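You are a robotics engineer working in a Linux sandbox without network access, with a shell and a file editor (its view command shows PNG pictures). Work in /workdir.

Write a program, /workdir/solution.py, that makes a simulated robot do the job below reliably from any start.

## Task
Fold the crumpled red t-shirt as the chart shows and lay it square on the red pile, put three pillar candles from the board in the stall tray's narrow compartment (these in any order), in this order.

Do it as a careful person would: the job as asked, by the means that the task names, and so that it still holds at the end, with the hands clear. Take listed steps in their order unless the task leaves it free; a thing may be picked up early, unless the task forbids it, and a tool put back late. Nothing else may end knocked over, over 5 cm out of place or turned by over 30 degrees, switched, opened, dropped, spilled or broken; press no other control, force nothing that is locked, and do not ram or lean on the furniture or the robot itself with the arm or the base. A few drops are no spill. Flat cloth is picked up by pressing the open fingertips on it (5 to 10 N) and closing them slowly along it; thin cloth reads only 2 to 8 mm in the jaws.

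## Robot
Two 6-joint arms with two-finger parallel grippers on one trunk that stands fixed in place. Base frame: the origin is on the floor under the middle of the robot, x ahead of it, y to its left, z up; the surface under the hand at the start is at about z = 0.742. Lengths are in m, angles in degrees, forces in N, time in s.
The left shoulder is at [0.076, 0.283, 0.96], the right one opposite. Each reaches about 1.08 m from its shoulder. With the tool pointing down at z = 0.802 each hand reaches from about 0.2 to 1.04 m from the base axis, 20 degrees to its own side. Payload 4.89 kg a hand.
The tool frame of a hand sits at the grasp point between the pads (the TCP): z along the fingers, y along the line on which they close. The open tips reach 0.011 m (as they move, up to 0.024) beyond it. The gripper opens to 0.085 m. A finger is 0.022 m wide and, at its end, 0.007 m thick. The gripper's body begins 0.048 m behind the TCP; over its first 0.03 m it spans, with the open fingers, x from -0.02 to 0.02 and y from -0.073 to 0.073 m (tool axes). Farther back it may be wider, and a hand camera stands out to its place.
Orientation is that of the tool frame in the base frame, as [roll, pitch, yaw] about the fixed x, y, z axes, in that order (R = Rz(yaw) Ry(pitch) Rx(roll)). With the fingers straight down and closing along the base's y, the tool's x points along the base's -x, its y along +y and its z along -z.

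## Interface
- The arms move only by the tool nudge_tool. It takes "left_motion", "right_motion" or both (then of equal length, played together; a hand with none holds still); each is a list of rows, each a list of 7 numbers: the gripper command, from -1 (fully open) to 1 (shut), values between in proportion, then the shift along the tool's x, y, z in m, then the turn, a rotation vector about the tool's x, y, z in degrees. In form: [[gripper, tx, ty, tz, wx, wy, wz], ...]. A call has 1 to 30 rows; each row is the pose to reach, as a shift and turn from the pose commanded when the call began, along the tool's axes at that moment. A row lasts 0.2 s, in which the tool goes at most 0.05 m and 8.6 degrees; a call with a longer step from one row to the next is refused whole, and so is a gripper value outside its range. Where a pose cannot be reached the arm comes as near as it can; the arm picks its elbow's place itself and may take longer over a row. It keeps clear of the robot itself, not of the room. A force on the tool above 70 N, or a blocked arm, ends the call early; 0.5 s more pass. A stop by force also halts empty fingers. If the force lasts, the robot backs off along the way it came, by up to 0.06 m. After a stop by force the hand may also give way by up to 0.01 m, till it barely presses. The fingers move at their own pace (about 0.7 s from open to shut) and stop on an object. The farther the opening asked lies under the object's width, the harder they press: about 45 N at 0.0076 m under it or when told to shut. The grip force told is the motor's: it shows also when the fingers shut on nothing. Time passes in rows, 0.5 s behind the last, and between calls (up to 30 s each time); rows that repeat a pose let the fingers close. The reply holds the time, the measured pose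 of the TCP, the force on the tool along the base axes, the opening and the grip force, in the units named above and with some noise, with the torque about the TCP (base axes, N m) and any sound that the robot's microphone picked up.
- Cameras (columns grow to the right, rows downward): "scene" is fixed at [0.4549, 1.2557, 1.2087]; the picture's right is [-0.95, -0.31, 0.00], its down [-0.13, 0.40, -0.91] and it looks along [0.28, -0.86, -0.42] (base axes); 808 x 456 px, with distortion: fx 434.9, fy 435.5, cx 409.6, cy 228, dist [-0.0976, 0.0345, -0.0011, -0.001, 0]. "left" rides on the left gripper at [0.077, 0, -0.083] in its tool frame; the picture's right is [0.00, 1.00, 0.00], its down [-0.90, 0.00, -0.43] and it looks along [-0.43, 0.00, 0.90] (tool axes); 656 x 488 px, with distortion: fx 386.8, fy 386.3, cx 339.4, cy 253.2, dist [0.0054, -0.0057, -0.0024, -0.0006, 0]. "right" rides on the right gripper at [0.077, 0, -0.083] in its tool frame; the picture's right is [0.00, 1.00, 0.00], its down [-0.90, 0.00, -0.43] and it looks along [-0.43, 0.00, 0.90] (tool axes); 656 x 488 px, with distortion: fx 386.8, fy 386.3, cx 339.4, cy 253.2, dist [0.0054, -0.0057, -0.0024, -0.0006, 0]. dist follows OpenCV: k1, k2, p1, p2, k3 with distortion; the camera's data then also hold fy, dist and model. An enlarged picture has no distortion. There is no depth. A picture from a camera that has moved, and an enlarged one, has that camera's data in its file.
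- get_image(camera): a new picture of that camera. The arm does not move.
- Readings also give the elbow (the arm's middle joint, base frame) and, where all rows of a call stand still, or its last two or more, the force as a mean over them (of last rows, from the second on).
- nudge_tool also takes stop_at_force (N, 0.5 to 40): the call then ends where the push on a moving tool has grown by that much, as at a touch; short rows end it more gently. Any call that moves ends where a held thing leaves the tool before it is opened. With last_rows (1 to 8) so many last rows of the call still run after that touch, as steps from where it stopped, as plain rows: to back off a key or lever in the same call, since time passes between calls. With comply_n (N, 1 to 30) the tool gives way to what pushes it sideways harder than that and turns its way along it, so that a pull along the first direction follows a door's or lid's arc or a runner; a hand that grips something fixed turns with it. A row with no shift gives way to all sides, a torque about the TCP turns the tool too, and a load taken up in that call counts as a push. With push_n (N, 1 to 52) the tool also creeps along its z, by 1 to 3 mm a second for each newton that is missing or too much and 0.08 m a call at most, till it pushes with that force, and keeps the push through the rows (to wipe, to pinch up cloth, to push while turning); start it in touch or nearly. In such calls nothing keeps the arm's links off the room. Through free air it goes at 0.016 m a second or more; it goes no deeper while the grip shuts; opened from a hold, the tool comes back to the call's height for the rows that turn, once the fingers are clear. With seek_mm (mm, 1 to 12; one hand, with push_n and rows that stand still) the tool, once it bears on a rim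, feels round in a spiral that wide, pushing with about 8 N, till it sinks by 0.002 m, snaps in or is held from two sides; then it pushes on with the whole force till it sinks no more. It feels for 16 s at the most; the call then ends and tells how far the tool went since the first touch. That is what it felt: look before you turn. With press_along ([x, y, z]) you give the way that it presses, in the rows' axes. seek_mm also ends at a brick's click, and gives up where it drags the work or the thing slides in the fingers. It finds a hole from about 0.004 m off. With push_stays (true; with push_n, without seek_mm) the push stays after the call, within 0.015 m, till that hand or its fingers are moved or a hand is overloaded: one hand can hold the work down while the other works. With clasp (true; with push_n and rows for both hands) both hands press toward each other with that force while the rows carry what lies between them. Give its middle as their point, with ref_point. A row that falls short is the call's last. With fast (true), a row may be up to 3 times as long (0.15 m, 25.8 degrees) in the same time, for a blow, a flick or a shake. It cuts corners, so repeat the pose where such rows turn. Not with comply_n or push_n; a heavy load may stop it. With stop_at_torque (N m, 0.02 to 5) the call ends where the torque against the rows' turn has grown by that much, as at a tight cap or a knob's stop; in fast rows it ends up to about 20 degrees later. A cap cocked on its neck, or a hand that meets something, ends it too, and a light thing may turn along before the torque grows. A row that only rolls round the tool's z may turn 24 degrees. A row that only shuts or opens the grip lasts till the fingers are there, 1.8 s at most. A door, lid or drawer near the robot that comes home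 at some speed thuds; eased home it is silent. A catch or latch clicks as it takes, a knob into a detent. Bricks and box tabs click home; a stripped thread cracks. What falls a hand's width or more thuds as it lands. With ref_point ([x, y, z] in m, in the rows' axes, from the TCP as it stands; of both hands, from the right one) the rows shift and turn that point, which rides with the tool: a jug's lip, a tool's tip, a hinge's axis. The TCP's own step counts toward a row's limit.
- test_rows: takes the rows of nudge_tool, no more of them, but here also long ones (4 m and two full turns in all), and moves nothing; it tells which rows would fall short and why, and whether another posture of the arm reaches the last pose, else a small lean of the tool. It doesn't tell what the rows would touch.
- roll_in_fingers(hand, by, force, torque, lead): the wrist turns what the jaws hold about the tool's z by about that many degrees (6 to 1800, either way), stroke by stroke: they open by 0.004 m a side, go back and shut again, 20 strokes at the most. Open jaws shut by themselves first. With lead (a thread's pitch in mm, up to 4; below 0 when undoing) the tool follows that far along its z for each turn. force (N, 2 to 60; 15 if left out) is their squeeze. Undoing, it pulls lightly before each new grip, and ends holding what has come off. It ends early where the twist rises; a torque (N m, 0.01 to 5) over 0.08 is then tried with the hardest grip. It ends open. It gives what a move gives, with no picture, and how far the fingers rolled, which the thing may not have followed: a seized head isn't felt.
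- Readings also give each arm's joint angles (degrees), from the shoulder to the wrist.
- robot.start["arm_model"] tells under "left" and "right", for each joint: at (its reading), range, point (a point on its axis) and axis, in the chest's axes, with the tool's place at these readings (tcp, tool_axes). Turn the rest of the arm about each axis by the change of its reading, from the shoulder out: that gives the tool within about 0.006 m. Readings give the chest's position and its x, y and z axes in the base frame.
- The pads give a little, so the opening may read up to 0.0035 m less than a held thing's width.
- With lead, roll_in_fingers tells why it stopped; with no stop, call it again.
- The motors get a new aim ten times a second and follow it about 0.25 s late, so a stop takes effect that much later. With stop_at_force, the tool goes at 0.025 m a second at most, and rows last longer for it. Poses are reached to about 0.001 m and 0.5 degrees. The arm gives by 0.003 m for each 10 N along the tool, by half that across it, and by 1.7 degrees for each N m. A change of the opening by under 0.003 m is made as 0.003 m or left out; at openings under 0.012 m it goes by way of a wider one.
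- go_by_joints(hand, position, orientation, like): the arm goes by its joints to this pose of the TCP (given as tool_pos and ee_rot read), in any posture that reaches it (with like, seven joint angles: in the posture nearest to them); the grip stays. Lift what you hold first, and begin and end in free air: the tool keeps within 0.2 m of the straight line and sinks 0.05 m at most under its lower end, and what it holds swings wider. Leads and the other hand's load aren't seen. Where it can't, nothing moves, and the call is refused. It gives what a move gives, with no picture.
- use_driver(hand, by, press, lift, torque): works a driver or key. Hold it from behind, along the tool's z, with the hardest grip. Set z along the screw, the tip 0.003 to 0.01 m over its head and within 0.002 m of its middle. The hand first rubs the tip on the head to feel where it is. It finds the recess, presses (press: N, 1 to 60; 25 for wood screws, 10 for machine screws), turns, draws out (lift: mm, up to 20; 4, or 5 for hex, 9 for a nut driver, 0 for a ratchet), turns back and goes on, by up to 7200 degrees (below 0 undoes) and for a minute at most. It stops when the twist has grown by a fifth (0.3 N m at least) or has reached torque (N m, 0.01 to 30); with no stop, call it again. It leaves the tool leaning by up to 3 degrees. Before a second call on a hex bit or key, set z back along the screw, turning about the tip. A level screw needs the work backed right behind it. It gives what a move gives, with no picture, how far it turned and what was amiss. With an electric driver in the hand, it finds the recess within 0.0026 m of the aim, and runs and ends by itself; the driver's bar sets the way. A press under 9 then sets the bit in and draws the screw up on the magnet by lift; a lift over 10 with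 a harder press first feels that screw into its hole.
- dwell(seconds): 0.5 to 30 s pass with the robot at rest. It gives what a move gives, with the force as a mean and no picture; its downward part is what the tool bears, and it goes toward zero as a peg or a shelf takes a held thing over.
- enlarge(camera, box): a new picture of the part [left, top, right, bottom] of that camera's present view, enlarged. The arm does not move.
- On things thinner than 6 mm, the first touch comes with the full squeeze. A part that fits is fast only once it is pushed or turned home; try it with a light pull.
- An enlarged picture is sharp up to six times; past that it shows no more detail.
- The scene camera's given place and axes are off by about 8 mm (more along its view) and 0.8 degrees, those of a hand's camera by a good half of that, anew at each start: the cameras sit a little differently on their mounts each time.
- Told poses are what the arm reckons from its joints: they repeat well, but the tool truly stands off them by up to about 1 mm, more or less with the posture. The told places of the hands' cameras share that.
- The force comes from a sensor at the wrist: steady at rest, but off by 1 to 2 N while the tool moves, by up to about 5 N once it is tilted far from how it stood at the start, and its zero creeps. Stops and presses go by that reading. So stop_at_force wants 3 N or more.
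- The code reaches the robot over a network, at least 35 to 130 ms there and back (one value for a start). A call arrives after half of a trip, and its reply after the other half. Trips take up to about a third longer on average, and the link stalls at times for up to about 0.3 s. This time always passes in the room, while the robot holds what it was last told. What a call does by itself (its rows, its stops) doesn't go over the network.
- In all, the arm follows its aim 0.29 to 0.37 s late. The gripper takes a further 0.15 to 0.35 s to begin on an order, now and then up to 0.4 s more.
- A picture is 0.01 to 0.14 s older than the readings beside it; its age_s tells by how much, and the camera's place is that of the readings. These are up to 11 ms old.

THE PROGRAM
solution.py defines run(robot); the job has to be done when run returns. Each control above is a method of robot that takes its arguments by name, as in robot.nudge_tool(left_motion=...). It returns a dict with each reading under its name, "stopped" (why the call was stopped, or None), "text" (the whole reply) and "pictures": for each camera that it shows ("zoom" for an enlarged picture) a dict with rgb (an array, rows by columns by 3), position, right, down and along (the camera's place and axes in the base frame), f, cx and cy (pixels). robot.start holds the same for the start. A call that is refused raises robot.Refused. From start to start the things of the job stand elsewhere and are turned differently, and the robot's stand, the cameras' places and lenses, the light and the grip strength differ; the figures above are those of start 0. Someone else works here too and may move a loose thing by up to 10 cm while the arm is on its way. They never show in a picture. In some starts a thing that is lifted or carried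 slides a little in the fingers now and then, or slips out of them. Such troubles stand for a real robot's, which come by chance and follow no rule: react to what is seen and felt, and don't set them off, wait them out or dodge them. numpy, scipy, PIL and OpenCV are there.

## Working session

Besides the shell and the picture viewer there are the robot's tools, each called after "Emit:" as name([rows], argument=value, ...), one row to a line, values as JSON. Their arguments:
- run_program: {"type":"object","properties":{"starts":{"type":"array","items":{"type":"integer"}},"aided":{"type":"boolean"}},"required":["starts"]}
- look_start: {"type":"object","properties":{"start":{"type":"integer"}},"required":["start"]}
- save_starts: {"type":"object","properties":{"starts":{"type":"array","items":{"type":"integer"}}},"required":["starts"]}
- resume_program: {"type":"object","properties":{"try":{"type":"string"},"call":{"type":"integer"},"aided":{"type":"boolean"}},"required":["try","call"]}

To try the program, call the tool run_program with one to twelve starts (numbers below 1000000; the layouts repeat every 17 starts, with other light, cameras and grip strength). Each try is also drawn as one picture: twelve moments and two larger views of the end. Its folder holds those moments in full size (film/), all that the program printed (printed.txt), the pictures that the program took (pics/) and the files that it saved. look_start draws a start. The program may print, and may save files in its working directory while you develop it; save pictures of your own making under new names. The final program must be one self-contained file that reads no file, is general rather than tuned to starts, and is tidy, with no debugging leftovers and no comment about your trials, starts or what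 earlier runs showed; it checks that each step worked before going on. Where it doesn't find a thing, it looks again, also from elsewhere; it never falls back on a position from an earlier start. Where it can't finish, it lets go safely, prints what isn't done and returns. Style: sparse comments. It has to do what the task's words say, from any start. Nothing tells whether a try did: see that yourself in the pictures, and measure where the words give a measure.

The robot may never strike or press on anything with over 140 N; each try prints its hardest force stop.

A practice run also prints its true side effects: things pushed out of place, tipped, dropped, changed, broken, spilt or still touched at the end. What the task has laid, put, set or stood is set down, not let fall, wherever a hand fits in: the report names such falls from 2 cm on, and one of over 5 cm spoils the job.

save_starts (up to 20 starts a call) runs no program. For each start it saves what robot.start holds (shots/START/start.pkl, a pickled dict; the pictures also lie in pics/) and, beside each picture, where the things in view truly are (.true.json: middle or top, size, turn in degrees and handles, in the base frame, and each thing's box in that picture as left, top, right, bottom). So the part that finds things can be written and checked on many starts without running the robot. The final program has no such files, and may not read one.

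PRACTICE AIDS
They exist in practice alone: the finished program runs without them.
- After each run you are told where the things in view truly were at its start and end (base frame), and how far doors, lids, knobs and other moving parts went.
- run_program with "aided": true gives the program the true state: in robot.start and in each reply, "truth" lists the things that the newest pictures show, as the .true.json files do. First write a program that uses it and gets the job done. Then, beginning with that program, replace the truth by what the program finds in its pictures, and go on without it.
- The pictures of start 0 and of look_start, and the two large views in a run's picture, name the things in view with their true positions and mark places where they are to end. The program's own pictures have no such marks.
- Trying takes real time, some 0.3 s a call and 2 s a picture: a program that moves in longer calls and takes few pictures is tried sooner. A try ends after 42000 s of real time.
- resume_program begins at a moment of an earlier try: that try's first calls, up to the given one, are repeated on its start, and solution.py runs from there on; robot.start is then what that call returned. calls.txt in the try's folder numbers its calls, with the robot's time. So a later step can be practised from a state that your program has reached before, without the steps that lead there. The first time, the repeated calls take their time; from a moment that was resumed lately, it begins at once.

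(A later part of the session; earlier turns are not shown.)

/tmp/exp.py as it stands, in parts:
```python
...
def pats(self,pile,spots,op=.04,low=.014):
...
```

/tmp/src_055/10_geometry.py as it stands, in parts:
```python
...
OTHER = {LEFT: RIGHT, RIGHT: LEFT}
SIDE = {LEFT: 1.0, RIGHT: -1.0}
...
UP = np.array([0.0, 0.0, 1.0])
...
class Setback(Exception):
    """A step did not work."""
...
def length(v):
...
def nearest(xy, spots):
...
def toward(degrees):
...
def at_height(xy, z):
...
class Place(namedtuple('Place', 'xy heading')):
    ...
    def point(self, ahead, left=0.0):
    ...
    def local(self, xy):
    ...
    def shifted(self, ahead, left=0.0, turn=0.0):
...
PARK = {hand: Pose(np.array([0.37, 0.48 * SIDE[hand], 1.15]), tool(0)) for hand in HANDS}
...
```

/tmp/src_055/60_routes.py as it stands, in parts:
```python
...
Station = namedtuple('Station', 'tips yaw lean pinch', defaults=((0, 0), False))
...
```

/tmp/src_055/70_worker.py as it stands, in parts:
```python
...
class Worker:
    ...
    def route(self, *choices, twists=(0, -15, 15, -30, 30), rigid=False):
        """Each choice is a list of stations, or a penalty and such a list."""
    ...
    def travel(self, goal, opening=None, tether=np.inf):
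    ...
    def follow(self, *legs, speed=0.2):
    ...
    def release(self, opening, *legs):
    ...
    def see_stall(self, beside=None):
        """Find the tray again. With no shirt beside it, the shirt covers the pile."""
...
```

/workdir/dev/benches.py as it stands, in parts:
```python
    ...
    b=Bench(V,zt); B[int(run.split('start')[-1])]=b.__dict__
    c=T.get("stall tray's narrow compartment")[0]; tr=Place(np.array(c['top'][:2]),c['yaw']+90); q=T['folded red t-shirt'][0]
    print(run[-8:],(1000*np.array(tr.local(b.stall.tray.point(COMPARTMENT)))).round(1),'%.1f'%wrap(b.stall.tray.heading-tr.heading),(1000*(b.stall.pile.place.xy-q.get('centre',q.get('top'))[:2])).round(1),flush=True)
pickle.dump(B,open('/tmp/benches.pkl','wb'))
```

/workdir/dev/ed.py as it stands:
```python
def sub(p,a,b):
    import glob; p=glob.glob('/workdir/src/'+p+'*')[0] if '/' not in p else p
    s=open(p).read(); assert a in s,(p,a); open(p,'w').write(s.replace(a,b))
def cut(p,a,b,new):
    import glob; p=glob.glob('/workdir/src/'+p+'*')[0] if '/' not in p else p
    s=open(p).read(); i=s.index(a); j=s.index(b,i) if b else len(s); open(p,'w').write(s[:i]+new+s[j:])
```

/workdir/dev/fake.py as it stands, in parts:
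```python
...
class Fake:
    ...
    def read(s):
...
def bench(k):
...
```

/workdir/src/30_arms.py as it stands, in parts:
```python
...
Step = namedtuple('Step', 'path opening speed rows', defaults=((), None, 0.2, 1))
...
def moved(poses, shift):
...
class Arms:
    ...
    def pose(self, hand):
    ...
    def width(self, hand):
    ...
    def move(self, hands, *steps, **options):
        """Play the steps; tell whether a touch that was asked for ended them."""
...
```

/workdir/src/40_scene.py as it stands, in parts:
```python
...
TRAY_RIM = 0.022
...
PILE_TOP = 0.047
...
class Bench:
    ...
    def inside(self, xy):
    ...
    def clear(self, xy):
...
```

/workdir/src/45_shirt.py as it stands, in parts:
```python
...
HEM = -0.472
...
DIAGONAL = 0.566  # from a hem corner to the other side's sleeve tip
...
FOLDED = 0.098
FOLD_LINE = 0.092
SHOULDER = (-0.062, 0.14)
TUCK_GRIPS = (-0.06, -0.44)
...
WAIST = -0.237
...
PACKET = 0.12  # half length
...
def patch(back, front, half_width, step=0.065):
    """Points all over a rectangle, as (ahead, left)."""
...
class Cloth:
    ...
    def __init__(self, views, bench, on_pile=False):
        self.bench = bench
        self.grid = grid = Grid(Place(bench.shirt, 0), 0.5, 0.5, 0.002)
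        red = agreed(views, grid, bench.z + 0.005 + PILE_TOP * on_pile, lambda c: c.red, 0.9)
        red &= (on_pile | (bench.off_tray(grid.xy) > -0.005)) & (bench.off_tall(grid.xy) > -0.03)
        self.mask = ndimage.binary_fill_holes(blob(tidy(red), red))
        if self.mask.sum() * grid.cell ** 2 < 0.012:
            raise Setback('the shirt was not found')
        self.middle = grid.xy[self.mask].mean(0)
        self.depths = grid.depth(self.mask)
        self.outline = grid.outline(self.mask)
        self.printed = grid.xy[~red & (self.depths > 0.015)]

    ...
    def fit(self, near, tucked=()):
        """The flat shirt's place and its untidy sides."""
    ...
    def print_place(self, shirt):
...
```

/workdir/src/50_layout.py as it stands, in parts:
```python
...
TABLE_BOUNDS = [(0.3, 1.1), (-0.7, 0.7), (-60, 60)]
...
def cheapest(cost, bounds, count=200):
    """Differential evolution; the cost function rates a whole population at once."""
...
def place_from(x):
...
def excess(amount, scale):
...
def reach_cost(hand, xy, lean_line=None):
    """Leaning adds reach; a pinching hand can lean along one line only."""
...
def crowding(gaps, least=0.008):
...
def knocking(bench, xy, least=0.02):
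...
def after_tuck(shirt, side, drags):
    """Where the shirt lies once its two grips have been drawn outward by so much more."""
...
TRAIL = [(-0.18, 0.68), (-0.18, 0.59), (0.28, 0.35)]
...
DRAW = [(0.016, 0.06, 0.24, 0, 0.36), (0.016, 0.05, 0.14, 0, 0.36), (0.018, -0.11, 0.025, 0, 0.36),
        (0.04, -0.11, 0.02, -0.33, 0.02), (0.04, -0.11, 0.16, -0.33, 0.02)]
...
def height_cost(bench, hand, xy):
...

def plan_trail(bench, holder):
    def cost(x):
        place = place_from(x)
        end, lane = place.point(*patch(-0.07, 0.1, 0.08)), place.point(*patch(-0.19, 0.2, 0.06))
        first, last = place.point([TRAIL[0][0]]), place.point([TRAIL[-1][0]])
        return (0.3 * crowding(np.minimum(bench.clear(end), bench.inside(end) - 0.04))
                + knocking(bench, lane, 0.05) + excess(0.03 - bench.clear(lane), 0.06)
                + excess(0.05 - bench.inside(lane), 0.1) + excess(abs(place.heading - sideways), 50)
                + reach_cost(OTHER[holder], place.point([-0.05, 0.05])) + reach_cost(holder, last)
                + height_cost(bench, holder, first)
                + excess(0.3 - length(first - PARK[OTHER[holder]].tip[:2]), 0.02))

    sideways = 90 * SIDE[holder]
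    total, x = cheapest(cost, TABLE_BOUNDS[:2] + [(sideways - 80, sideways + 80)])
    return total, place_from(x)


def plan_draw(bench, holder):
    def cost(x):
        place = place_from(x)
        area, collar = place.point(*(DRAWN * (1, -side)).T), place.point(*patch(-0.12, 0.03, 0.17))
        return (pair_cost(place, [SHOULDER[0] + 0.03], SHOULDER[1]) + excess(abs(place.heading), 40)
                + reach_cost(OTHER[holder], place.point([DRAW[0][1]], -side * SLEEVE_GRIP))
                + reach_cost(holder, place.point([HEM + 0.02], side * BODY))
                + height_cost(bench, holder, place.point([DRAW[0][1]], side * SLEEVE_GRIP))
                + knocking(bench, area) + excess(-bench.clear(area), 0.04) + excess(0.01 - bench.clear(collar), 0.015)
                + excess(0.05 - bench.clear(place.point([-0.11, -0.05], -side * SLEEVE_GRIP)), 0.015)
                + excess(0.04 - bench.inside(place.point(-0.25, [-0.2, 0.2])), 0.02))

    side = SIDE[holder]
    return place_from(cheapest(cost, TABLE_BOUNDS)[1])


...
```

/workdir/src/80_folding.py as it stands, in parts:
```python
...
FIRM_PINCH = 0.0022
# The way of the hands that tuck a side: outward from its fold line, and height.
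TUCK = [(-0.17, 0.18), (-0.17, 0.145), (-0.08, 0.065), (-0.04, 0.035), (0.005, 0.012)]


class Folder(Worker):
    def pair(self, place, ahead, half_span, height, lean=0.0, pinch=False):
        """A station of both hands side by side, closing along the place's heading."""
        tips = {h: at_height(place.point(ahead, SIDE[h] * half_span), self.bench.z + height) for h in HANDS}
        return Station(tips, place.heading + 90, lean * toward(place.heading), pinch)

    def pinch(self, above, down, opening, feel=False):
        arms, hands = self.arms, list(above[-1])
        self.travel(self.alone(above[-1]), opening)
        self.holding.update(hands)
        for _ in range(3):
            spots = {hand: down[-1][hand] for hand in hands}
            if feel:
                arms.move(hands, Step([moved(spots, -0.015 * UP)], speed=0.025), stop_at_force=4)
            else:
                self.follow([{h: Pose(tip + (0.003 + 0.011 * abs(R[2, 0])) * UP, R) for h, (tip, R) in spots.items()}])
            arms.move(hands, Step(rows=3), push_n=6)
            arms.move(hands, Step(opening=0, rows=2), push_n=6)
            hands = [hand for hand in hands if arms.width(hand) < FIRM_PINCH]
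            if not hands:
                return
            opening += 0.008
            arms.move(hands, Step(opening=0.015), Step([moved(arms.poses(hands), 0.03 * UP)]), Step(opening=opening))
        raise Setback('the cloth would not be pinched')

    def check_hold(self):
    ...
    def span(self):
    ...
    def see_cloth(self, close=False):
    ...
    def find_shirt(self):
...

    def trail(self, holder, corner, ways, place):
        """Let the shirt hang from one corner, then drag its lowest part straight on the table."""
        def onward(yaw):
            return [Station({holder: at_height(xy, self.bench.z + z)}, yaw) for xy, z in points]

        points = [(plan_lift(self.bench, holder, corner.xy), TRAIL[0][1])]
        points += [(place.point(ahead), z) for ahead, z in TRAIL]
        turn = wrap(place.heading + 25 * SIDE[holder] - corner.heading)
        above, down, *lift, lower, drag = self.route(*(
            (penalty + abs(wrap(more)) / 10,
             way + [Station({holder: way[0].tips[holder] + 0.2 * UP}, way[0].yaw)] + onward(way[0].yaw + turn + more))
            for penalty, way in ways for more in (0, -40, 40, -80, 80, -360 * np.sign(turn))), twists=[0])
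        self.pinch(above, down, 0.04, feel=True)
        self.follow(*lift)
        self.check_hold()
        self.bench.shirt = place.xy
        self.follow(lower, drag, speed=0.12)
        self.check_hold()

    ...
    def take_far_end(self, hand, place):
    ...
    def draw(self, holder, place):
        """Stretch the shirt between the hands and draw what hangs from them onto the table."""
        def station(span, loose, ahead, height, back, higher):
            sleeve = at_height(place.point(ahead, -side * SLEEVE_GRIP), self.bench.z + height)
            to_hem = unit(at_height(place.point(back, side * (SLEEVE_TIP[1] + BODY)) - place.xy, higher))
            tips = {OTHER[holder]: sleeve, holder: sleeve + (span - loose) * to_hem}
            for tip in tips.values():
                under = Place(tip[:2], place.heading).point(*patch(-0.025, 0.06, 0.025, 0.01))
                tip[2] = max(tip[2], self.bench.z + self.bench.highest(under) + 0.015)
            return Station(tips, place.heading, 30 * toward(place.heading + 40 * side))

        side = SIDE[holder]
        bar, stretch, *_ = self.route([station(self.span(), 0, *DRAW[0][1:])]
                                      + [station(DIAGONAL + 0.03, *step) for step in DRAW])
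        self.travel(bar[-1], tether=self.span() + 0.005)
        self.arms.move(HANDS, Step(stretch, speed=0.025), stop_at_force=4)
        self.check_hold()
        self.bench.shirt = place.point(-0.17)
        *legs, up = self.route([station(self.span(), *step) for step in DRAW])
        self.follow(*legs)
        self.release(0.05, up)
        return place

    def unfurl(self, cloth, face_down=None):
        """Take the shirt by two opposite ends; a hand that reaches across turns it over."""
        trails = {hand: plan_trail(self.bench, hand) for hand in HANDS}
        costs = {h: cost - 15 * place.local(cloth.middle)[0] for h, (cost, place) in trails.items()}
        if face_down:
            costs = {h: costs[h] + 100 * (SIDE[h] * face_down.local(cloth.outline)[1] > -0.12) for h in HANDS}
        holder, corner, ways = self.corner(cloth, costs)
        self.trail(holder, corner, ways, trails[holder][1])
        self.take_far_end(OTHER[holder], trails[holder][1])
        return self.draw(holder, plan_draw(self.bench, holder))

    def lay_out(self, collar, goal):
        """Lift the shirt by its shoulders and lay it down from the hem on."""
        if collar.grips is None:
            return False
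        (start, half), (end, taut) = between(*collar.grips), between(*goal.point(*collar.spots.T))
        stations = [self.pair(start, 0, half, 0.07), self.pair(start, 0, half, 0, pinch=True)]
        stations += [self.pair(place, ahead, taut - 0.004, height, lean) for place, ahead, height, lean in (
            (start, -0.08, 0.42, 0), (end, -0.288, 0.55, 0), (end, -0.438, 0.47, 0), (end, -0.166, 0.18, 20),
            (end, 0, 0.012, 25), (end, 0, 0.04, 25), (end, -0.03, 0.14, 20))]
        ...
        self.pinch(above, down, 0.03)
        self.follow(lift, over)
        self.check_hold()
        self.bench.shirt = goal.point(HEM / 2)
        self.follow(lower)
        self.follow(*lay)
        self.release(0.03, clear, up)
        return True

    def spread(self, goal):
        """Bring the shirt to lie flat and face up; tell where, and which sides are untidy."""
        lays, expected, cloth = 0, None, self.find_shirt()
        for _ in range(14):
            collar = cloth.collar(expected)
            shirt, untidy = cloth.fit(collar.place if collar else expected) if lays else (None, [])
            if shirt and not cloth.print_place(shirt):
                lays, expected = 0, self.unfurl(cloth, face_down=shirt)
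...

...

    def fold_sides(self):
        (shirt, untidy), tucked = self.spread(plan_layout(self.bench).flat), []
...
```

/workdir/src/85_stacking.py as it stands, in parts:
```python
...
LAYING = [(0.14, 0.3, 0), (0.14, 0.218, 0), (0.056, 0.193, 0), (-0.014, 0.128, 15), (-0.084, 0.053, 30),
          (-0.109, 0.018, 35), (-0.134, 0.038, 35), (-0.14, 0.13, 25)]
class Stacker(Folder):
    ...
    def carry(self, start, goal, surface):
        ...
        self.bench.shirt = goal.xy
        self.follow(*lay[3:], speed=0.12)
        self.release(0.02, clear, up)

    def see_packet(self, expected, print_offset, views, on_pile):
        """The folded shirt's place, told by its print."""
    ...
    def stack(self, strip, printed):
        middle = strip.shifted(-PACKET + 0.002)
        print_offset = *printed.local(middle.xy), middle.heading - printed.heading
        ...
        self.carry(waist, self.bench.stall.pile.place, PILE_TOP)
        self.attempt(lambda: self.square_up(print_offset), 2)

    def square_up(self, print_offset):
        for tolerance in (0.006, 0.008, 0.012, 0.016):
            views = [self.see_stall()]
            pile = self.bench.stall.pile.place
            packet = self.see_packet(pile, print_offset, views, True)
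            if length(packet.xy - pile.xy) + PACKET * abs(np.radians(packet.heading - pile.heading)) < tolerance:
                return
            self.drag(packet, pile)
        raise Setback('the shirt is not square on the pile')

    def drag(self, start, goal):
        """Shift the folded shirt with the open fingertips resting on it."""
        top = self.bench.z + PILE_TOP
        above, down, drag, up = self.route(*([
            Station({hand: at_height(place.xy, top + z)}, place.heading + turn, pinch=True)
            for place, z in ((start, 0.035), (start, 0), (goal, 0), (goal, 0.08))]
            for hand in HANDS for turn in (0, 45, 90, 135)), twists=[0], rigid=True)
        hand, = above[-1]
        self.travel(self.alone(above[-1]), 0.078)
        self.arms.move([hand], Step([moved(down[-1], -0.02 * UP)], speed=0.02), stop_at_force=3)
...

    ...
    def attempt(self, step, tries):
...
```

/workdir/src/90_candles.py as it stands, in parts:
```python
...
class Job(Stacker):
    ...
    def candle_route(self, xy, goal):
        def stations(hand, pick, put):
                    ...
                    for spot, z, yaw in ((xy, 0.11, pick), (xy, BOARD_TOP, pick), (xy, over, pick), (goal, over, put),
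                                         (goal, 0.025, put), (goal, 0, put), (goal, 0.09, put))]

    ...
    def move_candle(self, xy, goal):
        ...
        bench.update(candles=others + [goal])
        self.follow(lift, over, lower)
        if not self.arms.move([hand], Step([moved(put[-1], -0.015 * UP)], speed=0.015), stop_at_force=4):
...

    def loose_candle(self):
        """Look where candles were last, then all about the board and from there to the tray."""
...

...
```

View /tmp/a.png

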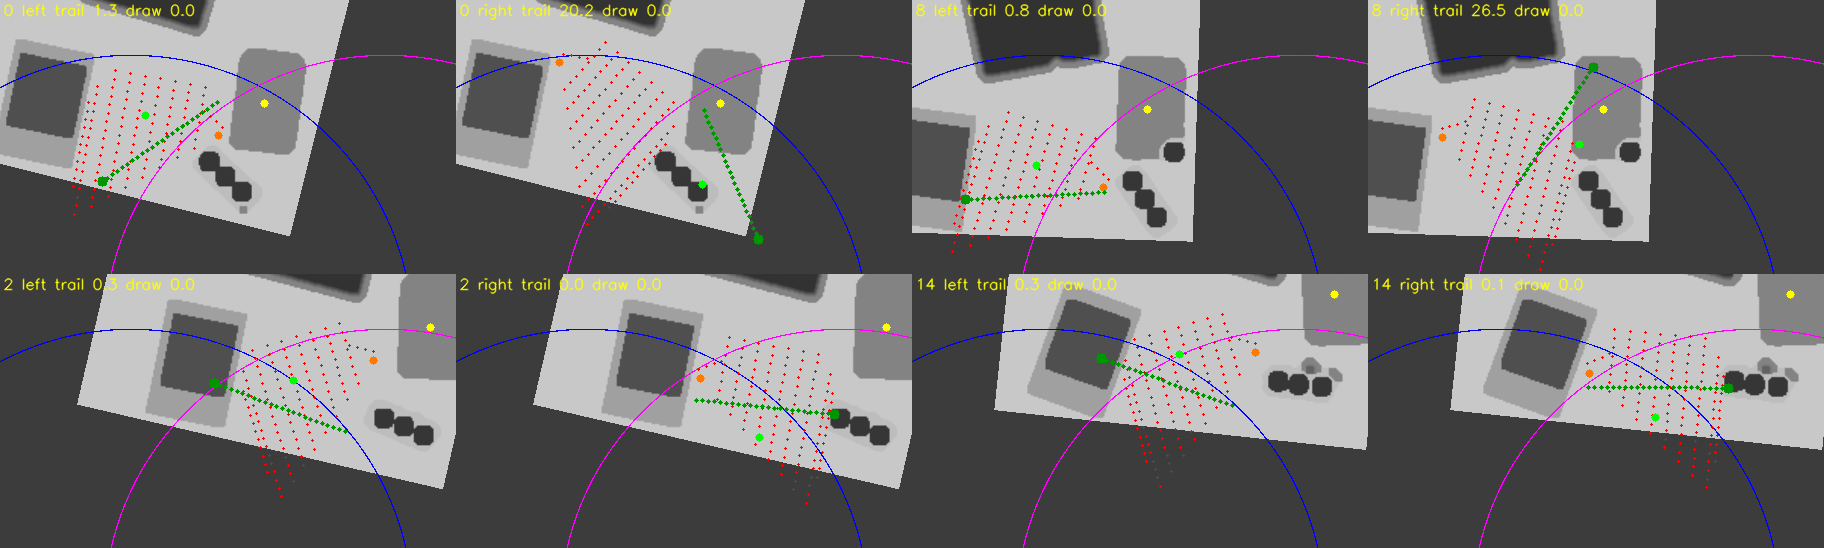

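```bash
cd /workdir && python3 - <<'EOF'
s=open('/workdir/dev/benches.py').read()
s=s.replace("; q=T['folded red t-shirt'][0]","").replace(",(1000*(b.stall.pile.place.xy-q.get('centre',q.get('top'))[:2])).round(1)",",np.array(b.stall.tray.local(b.stall.pile.place.xy)),np.array(b.stall.pile[1:])")
open('/workdir/dev/benches.py','w').write(s)
EOF
time python3 dev/benches.py
```

```text
6_start0 [-0.5  0.7] 0.1 [ 0.0279 -0.0032] [0.1111 0.1019]
6_start1 [-0.7 -2. ] 0.0 [ 0.0288 -0.001 ] [0.1105 0.0998]
6_start2 [-1.5 -1.6] 0.4 [ 0.0268 -0.0028] [0.111  0.0976]
6_start3 [ 0.6 -1.2] -0.6 [ 0.0292 -0.0001] [0.1122 0.0997]
6_start4 [-2.4 -2.8] 0.1 [ 0.0308 -0.0018] [0.1124 0.0999]
6_start5 [ 2.1 -1.9] -0.0 [ 0.0285 -0.0044] [0.112  0.1039]
6_start6 [-2.   0.9] -0.4 [ 0.0292 -0.0026] [0.1119 0.1008]
6_start7 [ 1.  -1.1] 0.2 [ 0.0284 -0.0006] [0.1118 0.1   ]
6_start8 [-0.5 -0.3] 0.4 [ 0.0292 -0.0022] [0.1116 0.1006]
7_start9 [-1.2 -0.5] -0.5 [ 0.0273 -0.0008] [0.1112 0.0998]
_start10 [-0.6 -0.7] -0.4 [ 0.0295 -0.0034] [0.1112 0.1015]
_start11 [-1.9  1.3] -0.1 [ 0.0297 -0.0017] [0.1115 0.1003]
_start12 [-0.8 -1.9] 0.4 [ 0.0297 -0.0018] [0.1116 0.1004]
_start13 [-0.4  0.5] 0.1 [ 0.0293 -0.0012] [0.111  0.0999]
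_start14 [-1.3  0.9] -0.1 [ 0.0281 -0.0018] [0.1112 0.1001]
_start15 [-0.5 -0.2] 0.0 [ 0.0289 -0.0016] [0.1113 0.0994]
_start16 [-0.1 -2.8] 0.5 [ 0.0275 -0.0021] [0.1108 0.1012]
real	1m16.114s
user	1m9.296s
sys	0m8.681s
```

```bash
cd /workdir && python3 dev/trails.py 059 2>&1 | tail -3; cp /tmp/a.png /tmp/b.png; python3 dev/draws.py 059 | tail -20
```

```text
059_start136 /unfurl/draw span 0.522 tension 4.7 z 1.337 1.006 ['0.0029', '0.0036']   collar 26.0 
059_start136 /draw/follow span 0.485 tension 2.4 z 0.800 0.800 ['0.0029', '0.0036']   collar 26.0 
059_start137 /unfurl/draw span 0.575 tension 4.3 z 1.007 1.372 ['0.0032', '0.0043']   collar 0.5 C
059_start137 /draw/follow span 0.537 tension 3.7 z 0.783 0.802 ['0.0032', '0.0043']   collar 0.5 C
059_start141 /unfurl/draw span 0.552 tension 4.7 z 1.003 1.355 ['0.0035', '0.0043']   collar 0.4 C
059_start141 /draw/follow span 0.512 tension 1.7 z 0.781 0.802 ['0.0035', '0.0043']   collar 0.4 C
059_start141 /unfurl/draw span 0.499 tension 4.4 z 1.003 1.321 ['0.0041', '0.0029']   collar 0.8 C
059_start141 /draw/follow span 0.459 tension 2.4 z 0.780 0.800 ['0.0043', '0.0029']   collar 0.8 C
059_start144 /unfurl/draw span 0.517 tension 3.8 z 1.345 1.013 ['0.0037', '0.0037']   collar 13.5 
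059_start144 /draw/follow span 0.482 tension 0.7 z 0.810 0.790 ['0.0037', '0.0032']   collar 13.5 
059_start144 /unfurl/draw span 0.535 tension 3.6 z 1.355 1.012 ['0.0039', '0.0037']   collar 23.8 
059_start144 /draw/follow span 0.504 tension 1.6 z 0.806 0.790 ['0.0039', '0.0032']   collar 23.8 
```

View /tmp/b.png

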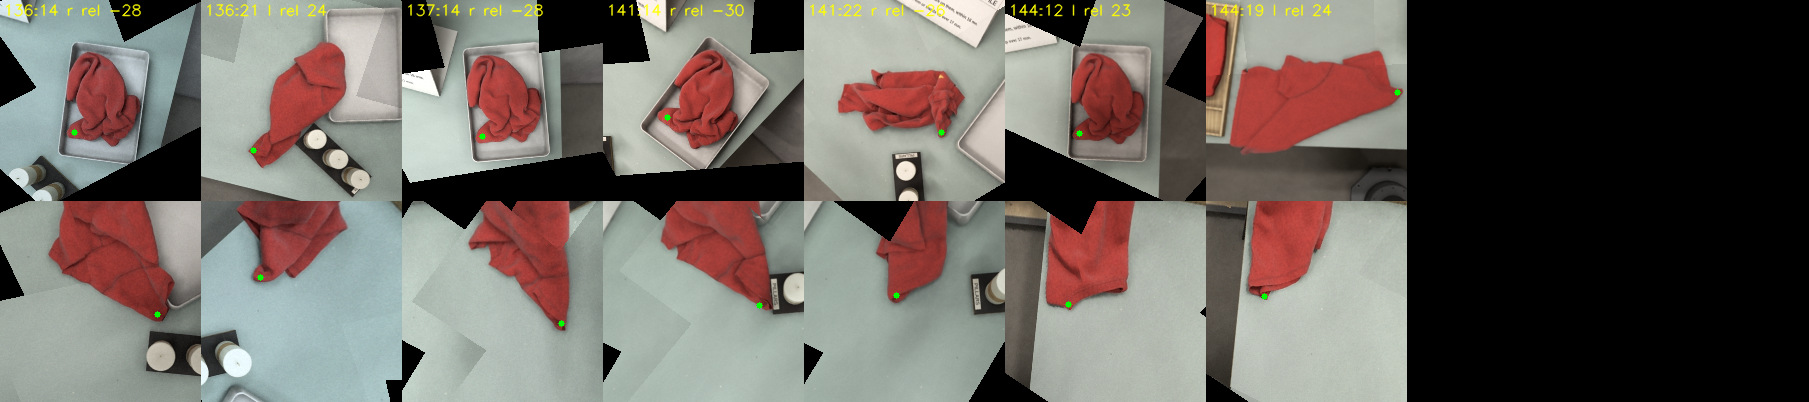

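View /tmp/a.png

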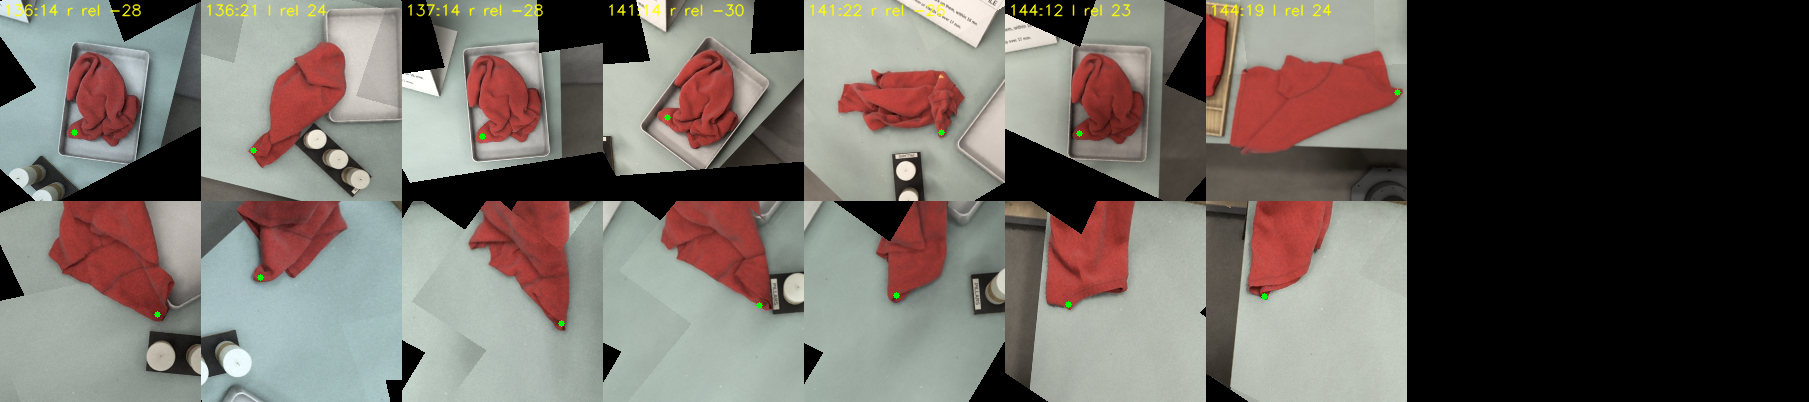

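```bash
cd /workdir && cat > /tmp/e1.py <<'EOF'
exec(open('/workdir/dev/ed.py').read())
cut('50','def plan_trail','def plan_draw','''def plan_trail(bench, holder, slant=0):
    """The far end falls to the side to which the held corner is slanted."""
    def cost(x):
        place = place_from(x)
        end = place.shifted(0, 0.4 * aside).point(*patch(-0.06, 0.1, 0.1))
        lane = place.shifted(0, 0.2 * aside).point(*patch(-0.19, 0.2, 0.07))
        first, last = place.point([TRAIL[0][0]]), place.point([TRAIL[-1][0]])
        return (0.3 * crowding(np.minimum(bench.clear(end), bench.inside(end) - 0.03))
                + knocking(bench, lane, 0.05) + excess(0.03 - bench.clear(lane), 0.04)
                + excess(0.05 - bench.inside(lane), 0.1) + excess(abs(place.heading - sideways), 50)
                + reach_cost(OTHER[holder], place.point([-0.05, 0.03], [0, aside])) + reach_cost(holder, last)
                + height_cost(bench, holder, first)
                + excess(0.3 - length(first - PARK[OTHER[holder]].tip[:2]), 0.02))

    sideways, aside = 90 * SIDE[holder], 0.12 * np.sign(slant)
    total, x = cheapest(cost, TABLE_BOUNDS[:2] + [(sideways - 80, sideways + 80)])
    return total, place_from(x)


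''')
sub('80','def trail(self, holder, corner, ways, place):','def trail(self, holder, corner, ways, place, slant):')
sub('80','place.heading + 25 * SIDE[holder] - corner.heading','place.heading + slant - corner.heading')
cut('80','    def unfurl','    def lay_out','''    def unfurl(self, cloth):
        """Take the shirt by two opposite ends and draw it onto the table; tell where its collar should be."""
        slant = next(self.slants)
        trails = {hand: plan_trail(self.bench, hand, slant) for hand in HANDS}
        tried = 30 * (nearest(cloth.outline, self.poor_ends) < 0.07)
        holder, corner, ways = self.corner(cloth, {hand: tried + 2 * cost - 15 * place.local(cloth.middle)[0]
                                                   for hand, (cost, place) in trails.items()})
        self.trail(holder, corner, ways, trails[holder][1], slant)
        self.take_far_end(OTHER[holder], trails[holder][1])
        return self.draw(holder, plan_draw(self.bench, holder))

''')
sub('80','''        *legs, up = self.route([station(self.span(), *step) for step in DRAW])
''','''        *legs, up = self.route([station(self.span(), *step) for step in DRAW])
        self.poor_ends = [pose.tip[:2] for pose in up[-1].values() if self.span() < DIAGONAL - 0.026]
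''')
sub('80','''class Folder(Worker):
''','''class Folder(Worker):
    def __init__(self, robot):
        super().__init__(robot)
        self.slants, self.poor_ends = itertools.cycle([-32, 32]), []

''')
sub('80','''TUCK = [(-0.17, 0.18), (-0.17, 0.145), (-0.08, 0.065), (-0.04, 0.035), (0.005, 0.012)]
''','''TUCK = [(-0.17, 0.18), (-0.17, 0.145), (-0.08, 0.065), (-0.04, 0.035), (0.005, 0.012)]
# The same to turn the shirt over, from its middle line.
TURN_OVER = [(0.1, 0.42), (0.24, 0.39), (0.03, 0.16), (-0.06, 0.07), (-0.15, 0.012), (-0.16, 0.03), (-0.15, 0.14)]
''')
sub('80','''    def pinch(self''','''    def along(self, hands, shirt, grips, left, height, stretch=0.003, pinch=False):
        """A station with one hand at the shoulder and the other at the hem."""
        spots = shirt.point(grips + (stretch, -stretch), left)
        return Station(dict(zip(hands, at_height(spots, self.bench.z + height))), shirt.heading, pinch=pinch)

    def pinch(self''')
cut('80','    def spread','    def fold_sides','''    def grips_on_table(self, shirt, left):
        overhang = 0.012 - self.bench.inside(shirt.point(TUCK_GRIPS[1], left))
        return np.add(TUCK_GRIPS, (0, np.clip(overhang, 0, 0.07)))

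    def swing_over(self, legs, after):
        above, down, lift, *lay, clear, up = legs
        self.pinch(above, down, 0.032)
        self.follow(lift)
        self.check_hold()
        self.bench.shirt = after.point(HEM / 2)
        self.follow(*lay)
        self.release(0.014, clear, up)

    def turn_over(self, shirt):
        """Turn the flat shirt like a page, if the arms can."""
        def stations(hands, side):
            edge = side * SHOULDER[1]
            grips = self.grips_on_table(shirt, edge)
            cramped = excess(0.025 - self.bench.clear(shirt.point(grips, edge)), 0.003)
            return cramped + 300 * (grips[1] - TUCK_GRIPS[1]), [
                self.along(hands, shirt, grips, edge, 0.07, 0), self.along(hands, shirt, grips, edge, 0, 0, True),
                *(self.along(hands, shirt, grips, side * out, height) for out, height in TURN_OVER)]

        try:
            legs = self.route(*(stations(hands, side) for hands in (HANDS, HANDS[::-1]) for side in (1, -1)))
        except Setback:
            return False
        self.swing_over(legs, shirt)
        return True

    def spread(self, goal):
        """Bring the shirt to lie flat and face up; tell where, and which sides are untidy."""
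        lays, expected, cloth = 0, None, self.find_shirt()
        for _ in range(14):
            collar = cloth.collar(expected)
            shirt, untidy = cloth.fit(collar.place if collar else expected) if lays else (None, [])
            if shirt and cloth.print_place(shirt):
                return shirt, untidy
            if shirt and self.turn_over(shirt):
                lays, expected = 1, shirt
            elif collar and not shirt and lays < 2 and self.lay_out(collar, goal):
                lays, expected = lays + 1, goal
            else:
                lays, expected = 0, self.unfurl(cloth)
            cloth = self.see_cloth()
        raise Setback('the shirt would not lie flat')

    def tuck(self, shirt, side, drags, high):
        """Lift the shirt along a fold line and lay it down again over its hanging side and sleeve.

        A high lift also lets the other side drop open.
        """
        def station(hands, place, out, *rest):
            return self.along(hands, place, grips, side * (FOLD_LINE + out), *rest)

        grips, after = self.grips_on_table(shirt, side * FOLD_LINE), after_tuck(shirt, side, drags)
        lifts = [(60 * high, [])] + high * [(0, [(-0.25, 0.4), (-0.37, 0.37)]), (20, [(-0.25, 0.4), (-0.3, 0.33)])]
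        self.swing_over(self.route(*((penalty, [
            station(hands, shirt, 0, 0.07, 0), station(hands, shirt, 0, 0, 0, True),
            *(station(hands, shirt, *spot) for spot in swing_out + TUCK),
            *(station(hands, after, *spot) for spot in ((-0.015, 0.006), (0.01, 0.014), (0, 0.14)))])
            for hands in (HANDS, HANDS[::-1]) for penalty, swing_out in lifts)), after)
        return after

''')
EOF
python3 /tmp/e1.py; grep -n "left the tool\|held thing" -r runs/05[5-9]*/log.txt | cut -c1-420 | head
```

```text
runs/059_start136/log.txt:45:  [unfurl/take_far_end/pinch] t=98.2 real=743 l: p=[0.7047, 0.1225, 0.7712] F=[1.0, -0.3, 1.5] w=0.0067 stopped in row 1 (left hand): the held thing left the tool; the commanded pose is now the measured one
runs/059_start136/log.txt:46:NOTE stopped in row 1 (left hand): the held thing left the tool; the commanded pose is now the measured one ['place_shirt', 'fold_sides', 'spread', 'traced', 'unfurl', 'take_far_end', 'pinch', 'move'] t=98.2
runs/059_start141/log.txt:64:  [fold_sides/spread/lay_out] t=140.0 real=1153 l: p=[0.8084, 0.2604, 1.3126] F=[-1.2, -1.2, 0.6] w=0.0 r: p=[0.575, 0.0392, 1.3125] F=[0.5, 0.2, -1.5] w=0.0041 stopped in row 10 (left hand): the held thing left the tool; the commanded pose is now the measured one
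```

```bash
cd /workdir && sed -n 38,50p runs/059_start136/log.txt | cut -c1-260; grep -h "pinch\]" runs/05[59]*/log.txt | grep -v "w=0.0[1-9]" | python3 -c "
import sys,re
for l in sys.stdin:
    print(l.split(']')[0].split('/')[-2], re.findall(r'p=\[\S+ \S+ (\S+)\]',l), re.findall(r'w=(\S+)',l))
" | sort | awk '{printf "%s; ", $0} END {print ""}' | cut -c1-3000
```

```text
  [take_far_end/pinch/travel] t=83.3 real=517 l: p=[0.7045, 0.121, 0.8268] F=[0.2, 0.6, 1.1] w=0.0401
  [unfurl/take_far_end/pinch] t=85.4 real=541 l: p=[0.7047, 0.1221, 0.7999] F=[0.2, 0.3, 0.6] w=0.0401 stopped in row 8 (left hand): the force on the tool changed by as much as was asked; the commanded pose now lies on the row's line, as far along as th
  [unfurl/take_far_end/pinch] t=86.7 real=562 l: p=[0.7039, 0.1218, 0.7953] F=[-0.03, 0.36, 2.58] w=0.0401
  [unfurl/take_far_end/pinch] t=88.3 real=591 l: p=[0.7045, 0.1208, 0.7967] F=[-0.48, -0.82, 6.62] w=0.0
  [unfurl/take_far_end/pinch] t=91.0 real=635 l: p=[0.7044, 0.1211, 0.8242] F=[-0.5, 0.2, 0.1] w=0.048
  [unfurl/take_far_end/pinch] t=94.5 real=691 l: p=[0.7041, 0.1228, 0.768] F=[1.0, 0.5, 1.0] w=0.048 stopped in row 13 (left hand): the force on the tool changed by as much as was asked; the commanded pose now lies on the row's line, as far along as t
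  [unfurl/take_far_end/pinch] t=95.8 real=710 l: p=[0.7041, 0.1224, 0.7677] F=[-0.32, 0.9, 4.8] w=0.0485
  [unfurl/take_far_end/pinch] t=98.2 real=743 l: p=[0.7047, 0.1225, 0.7712] F=[1.0, -0.3, 1.5] w=0.0067 stopped in row 1 (left hand): the held thing left the tool; the commanded pose is now the measured one
NOTE stopped in row 1 (left hand): the held thing left the tool; the commanded pose is now the measured one ['place_shirt', 'fold_sides', 'spread', 'traced', 'unfurl', 'take_far_end', 'pinch', 'move'] t=98.2
  [let_go/let_go] t=100.5 real=770 l: p=[0.7047, 0.122, 0.9271] F=[0.0, -0.9, 1.0] w=0.0319
  route r: yaw 10 leans [63, 64, 50, 28, 28]
  [let_go/lay_aside/travel] t=104.5 real=812 l: p=[0.3687, 0.4781, 1.1738] F=[0.2, 0.1, 1.5] w=0.0319 r: p=[0.8595, -0.0002, 1.4345] F=[0.8, 1.5, -2.0] w=0.0043
  [let_go/lay_aside/follow] t=111.2 real=872 r: p=[0.8649, 0.132, 0.8859] F=[0.5, 0.6, -0.4] w=0.0043
carry ['0.7663', '0.7667'] ['0.0065', '0.0056']; carry ['0.7691', '0.7705'] ['0.0075', '0.0072']; carry ['0.7717', '0.7725'] ['0.0064', '0.0071']; carry ['0.7721', '0.7727'] ['0.0051', '0.0061']; lay_out ['0.7563', '0.7592'] ['0.0037', '0.0019']; lay_out ['0.7576', '0.7563'] ['0.0047', '0.004']; lay_out ['0.7579', '0.7569'] ['0.0015', '0.0035']; lay_out ['0.7579'] ['0.0029']; lay_out ['0.7581', '0.7566'] ['0.0037', '0.004']; lay_out ['0.7587'] ['0.0028']; lay_out ['0.7597', '0.7564'] ['0.0059', '0.0043']; lay_out ['0.7636', '0.7649'] ['0.0024', '0.0044']; lay_out ['0.7637', '0.7647'] ['0.0036', '0.0036']; lay_out ['0.7638', '0.7661'] ['0.0041', '0.0036']; lay_out ['0.767', '0.7671'] ['0.0052', '0.0041']; lay_out ['0.7675', '0.7671'] ['0.0049', '0.0043']; lay_out ['0.7704', '0.7708'] ['0.0041', '0.0037']; lay_out ['0.7711'] ['0.0052']; lay_out ['0.7712', '0.7689'] ['0.0015',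 '0.0041']; take_far_end ['0.7559'] ['0.0053']; take_far_end ['0.7562'] ['0.0043']; take_far_end ['0.7564'] ['0.0033']; take_far_end ['0.7565'] ['0.0037']; take_far_end ['0.7567'] ['0.004']; take_far_end ['0.7575'] ['0.004']; take_far_end ['0.7627'] ['0.0044']; take_far_end ['0.7632'] ['0.0036']; take_far_end ['0.7637'] ['0.0036']; take_far_end ['0.7659'] ['0.0043']; take_far_end ['0.7674'] ['0.0032']; take_far_end ['0.7682'] ['0.0035']; take_far_end ['0.7683'] ['0.0055']; take_far_end ['0.7701'] ['0.0044']; take_far_end ['0.7712'] ['0.0067']; take_far_end ['0.7751'] ['0.0039']; take_far_end ['0.7759'] ['0.0032']; take_far_end ['0.7967'] ['0.0']; trail ['0.7554'] ['0.004']; trail ['0.756'] ['0.0031']; trail ['0.7566'] ['0.0033']; trail ['0.7566'] ['0.0033']; trail ['0.7595'] ['0.004']; trail ['0.7603'] ['0.004']; trail ['0.7629'] ['0.0041']; trail ['0.7639'] ['0.0041']; trail ['0.7649'] ['0.0032']; trail ['0.7682'] ['0.0044']; trail ['0.769'] ['0.0048']; trail ['0.7712'] ['0.0049']; trail ['0.7719'] ['0.0043']; trail ['0.7725'] ['0.0043']; trail ['0.774'] ['0.0065']; trail ['0.7749'] ['0.0039']; trail ['0.7794'] ['0.0044']; tuck ['0.7638', '0.7644'] ['0.0041', '0.0032']; tuck ['0.764', '0.7664'] ['0.0032', '0.0032']; tuck ['0.7669', '0.7671'] ['0.0049', '0.0049']; tuck ['0.7671', '0.7679'] ['0.0032', '0.0032']; tuck ['0.7694', '0.7701'] ['0.0032', '0.0043']; tuck ['0.7698', '0.7701'] ['0.0048', '0.0036']; tuck ['0.7703', '0.7719'] ['0.0037', '0.0037']; tuck ['0.7718', '0.771'] ['0.0051', '0.0044']; 
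```

```bash
cd /workdir && cat > /tmp/e1.py <<'EOF'
exec(open('/workdir/dev/ed.py').read())
sub('80','''            arms.move(hands, Step(opening=0, rows=2), push_n=6)
            hands = [hand for hand in hands if arms.width(hand) < FIRM_PINCH]
''','''            if any(arms.pose(hand).tip[2] > spots[hand].tip[2] + 0.012 for hand in hands):
                raise Setback('the fingers came down on something else')
            with contextlib.suppress(Setback):
                arms.move(hands, Step(opening=0, rows=2), push_n=6)
                hands = [hand for hand in hands if arms.width(hand) < FIRM_PINCH]
''')
sub('85','self.follow(*lay[3:], speed=0.12)','self.follow(*lay[3:], speed=0.05)')
sub('85','middle = strip.shifted(-PACKET + 0.002)','middle = strip.shifted(WAIST - LAYING[-3][0])')
sub('45','bench.z + 0.005 + PILE_TOP * on_pile','bench.z + 0.005 + (PILE_TOP + 0.013) * on_pile')
cut('85','''        self.attempt(lambda: self.square_up(print_offset), 2)''','''    def drag''','''        self.attempt(lambda: self.square_up(print_offset), 2)

    def square_up(self, print_offset):
        self.pat(self.bench.stall.pile.place)
        for tolerance in (0.014, 0.016, 0.018):
            views = [self.see_stall()]
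            pile = self.bench.stall.pile.place
            packet = self.see_packet(pile, print_offset, views, True)
            if length(packet.xy - pile.xy) + FOLDED * abs(np.radians(packet.heading - pile.heading)) < tolerance:
                return
            self.drag(packet, pile)
        raise Setback('the shirt is not square on the pile')

    def pat(self, packet):
        above, *pats = self.route([self.pair(packet, ahead, 0.075, PILE_TOP + height)
                                   for ahead in (-0.075, 0, 0.07) for height in (0.07, 0.012, 0.07)], twists=[0])
        self.travel(above[-1], 0.05)
        for i in range(0, len(pats), 3):
            self.follow(*pats[i:i + 3], speed=0.08)

''')
cut('90','''        self.follow(lift, over, lower)''','''    def loose_candle''','''        self.follow(lift, over)
        self.set_down(hand, lower, put)
        self.release(0.062, up)

    def set_down(self, hand, lower, put):
        """A high touch means a rim, unless it is as high to both sides: then the candle has slid."""
        for across in (0, -0.008, 0.008, 0):
            shift = at_height(across * toward(self.bench.stall.tray.heading), 0)
            self.follow([moved(lower[-1], shift)], speed=0.12)
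            if not self.arms.move([hand], Step([moved(put[-1], shift - 0.015 * UP)], speed=0.015), stop_at_force=4):
                raise Setback('the candle did not touch down')
            if self.arms.pose(hand).tip[2] < put[-1][hand].tip[2] + TRAY_RIM - 0.007:
                return

''')
sub('90','(goal, 0.025, put)','(goal, 0.035, put)')
EOF
python3 /tmp/e1.py; grep -h "move_candle\]" runs/059_start1{37,41}/log.txt | cut -c1-140; grep -h "^packet" runs/059_start1{37,41}/log.txt; grep -h "^M" runs/06[01]*/log.txt
```

```text
  [stock_candles/move_candle] t=343.2 real=2301 l: p=[0.4736, 0.4667, 0.8004] F=[-0.6, -0.2, 1.6] w=0.0472 stopped in row 9 (left hand): the
  [stock_candles/move_candle] t=368.6 real=2326 l: p=[0.4784, 0.3938, 0.8011] F=[0.1, -0.1, 1.1] w=0.0472 stopped in row 10 (left hand): the
  [stock_candles/move_candle] t=393.3 real=2363 r: p=[0.4844, 0.3194, 0.8011] F=[0.0, 0.3, 1.4] w=0.0472 stopped in row 12 (right hand): the
  [stock_candles/move_candle] t=491.1 real=3338 l: p=[1.0593, 0.5702, 0.7991] F=[-0.3, 0.4, 1.3] w=0.0473 stopped in row 10 (left hand): the
  [stock_candles/move_candle] t=521.9 real=3369 l: p=[1.0046, 0.5222, 0.7996] F=[-0.3, 0.3, -0.4] w=0.0473 stopped in row 11 (left hand): th
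  [stock_candles/move_candle] t=548.3 real=3407 l: p=[0.9481, 0.475, 0.8143] F=[0.4, 0.7, 0.6] w=0.0473 stopped in row 4 (left hand): the fo
packet [-0.016 -0.005] -3.4 ext [ 0.142 -0.121  0.131 -0.11 ]
packet true [(-126, 94), (-127, -97), (114, -100), (106, 110), (105, 55), (123, -63), (19, 4), (43, -15)] high 63
packet [-0.007 -0.004] -2.4 ext [ 0.132 -0.128  0.128 -0.113]
packet true [(-123, 94), (-118, -97), (114, -101), (106, 110), (106, 56), (122, -65), (18, 3), (46, -14)] high 57
packet [-0.005 -0.003] -1.8 ext [ 0.129 -0.128  0.126 -0.113]
packet true [(-122, 94), (-117, -98), (115, -101), (108, 111), (107, 56), (124, -64), (21, 3), (48, -13)] high 56
packet [-0.013  0.004] 2.3 ext [ 0.136 -0.122  0.111 -0.114]
packet true [(-124, -91), (93, -100), (105, 117), (-128, 82), (114, 91), (111, -31), (17, 39), (30, -21)] high 38
packet [-0.006  0.002] 1.1 ext [ 0.129 -0.121  0.115 -0.111]
packet true [(-121, -91), (94, -103), (104, 117), (-125, 80), (112, 91), (110, -34), (19, 37), (33, -23)] high 34
packet [-0.005  0.001] 1.0 ext [ 0.129 -0.121  0.116 -0.11 ]
packet true [(-121, -92), (94, -102), (104, 118), (-125, 79), (112, 91), (111, -33), (19, 37), (34, -22)] high 34
M strip [(-363, 103), (-369, -98), (95, -95), (90, 106), (-366, 49), (-370, -26), (0, 19), (11, -39)] z [-46, -47, -46, -37] high -22 mid -40
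M lay0 [(111, 98), (105, -92), (204, -104), (192, 89), (127, 51), (147, -58), (129, 3), (160, -19)] z [68, 54, 156, 147] high 317 mid 197
M lay1 [(112, 98), (105, -99), (202, -101), (193, 90), (125, 52), (142, -65), (127, 3), (158, -18)] z [-8, -27, 75, 65] high 235 mid 116
M lay2 [(47, 96), (42, -96), (140, -105), (126, 97), (128, 53), (138, -69), (62, 1), (92, -20)] z [0, -16, 49, 43] high 210 mid 94
M lay3 [(-18, 94), (-25, -96), (127, -110), (123, 101), (126, 57), (139, -70), (42, 3), (73, -18)] z [1, -4, 5, 14] high 146 mid 49
M lay4 [(-98, -94), (127, -101), (122, 99), (-88, 92), (123, 59), (133, -72), (35, 3), (60, -18)] z [4, 2, 5, 15] high 71 mid 18
M laid [(-122, 92), (-126, -98), (114, -107), (106, 111), (111, 59), (125, -71), (21, 5), (44, -18)] z [8, 8, 5, 16] high 38 mid 11
M pat0 [(-123, 92), (-126, -99), (114, -107), (106, 111), (111, 59), (125, -71), (21, 5), (44, -18)] z [8, 8, 5, 16] high 39 mid 11
M pat1 [(-123, 92), (-126, -99), (114, -107), (106, 111), (111, 59), (125, -71), (21, 5), (44, -18)] z [8, 9, 5, 16] high 39 mid 10
M pat2 [(-123, 92), (-126, -99), (114, -106), (106, 111), (111, 59), (125, -69), (21, 5), (44, -18)] z [8, 4, 5, 15] high 30 mid 10
M laid [(-123, 93), (-126, -96), (116, -104), (106, 106), (109, 55), (126, -65), (22, 5), (42, -22)] z [15, 12, 5, 18] high 37 mid 11
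M side [(-122, 95), (-123, -99), (116, -100), (107, 88), (109, 48), (126, -55), (21, 5), (41, -21)] z [14, 7, 5, 16] high 36 mid 11
M pat0 [(-122, 95), (-123, -99), (117, -102), (107, 91), (109, 50), (126, -55), (20, 5), (41, -21)] z [14, 9, 5, 16] high 30 mid 10
M pat1 [(-122, 95), (-123, -99), (117, -102), (107, 91), (109, 50), (126, -55), (20, 5), (42, -21)] z [11, 5, 5, 16] high 30 mid 10
```

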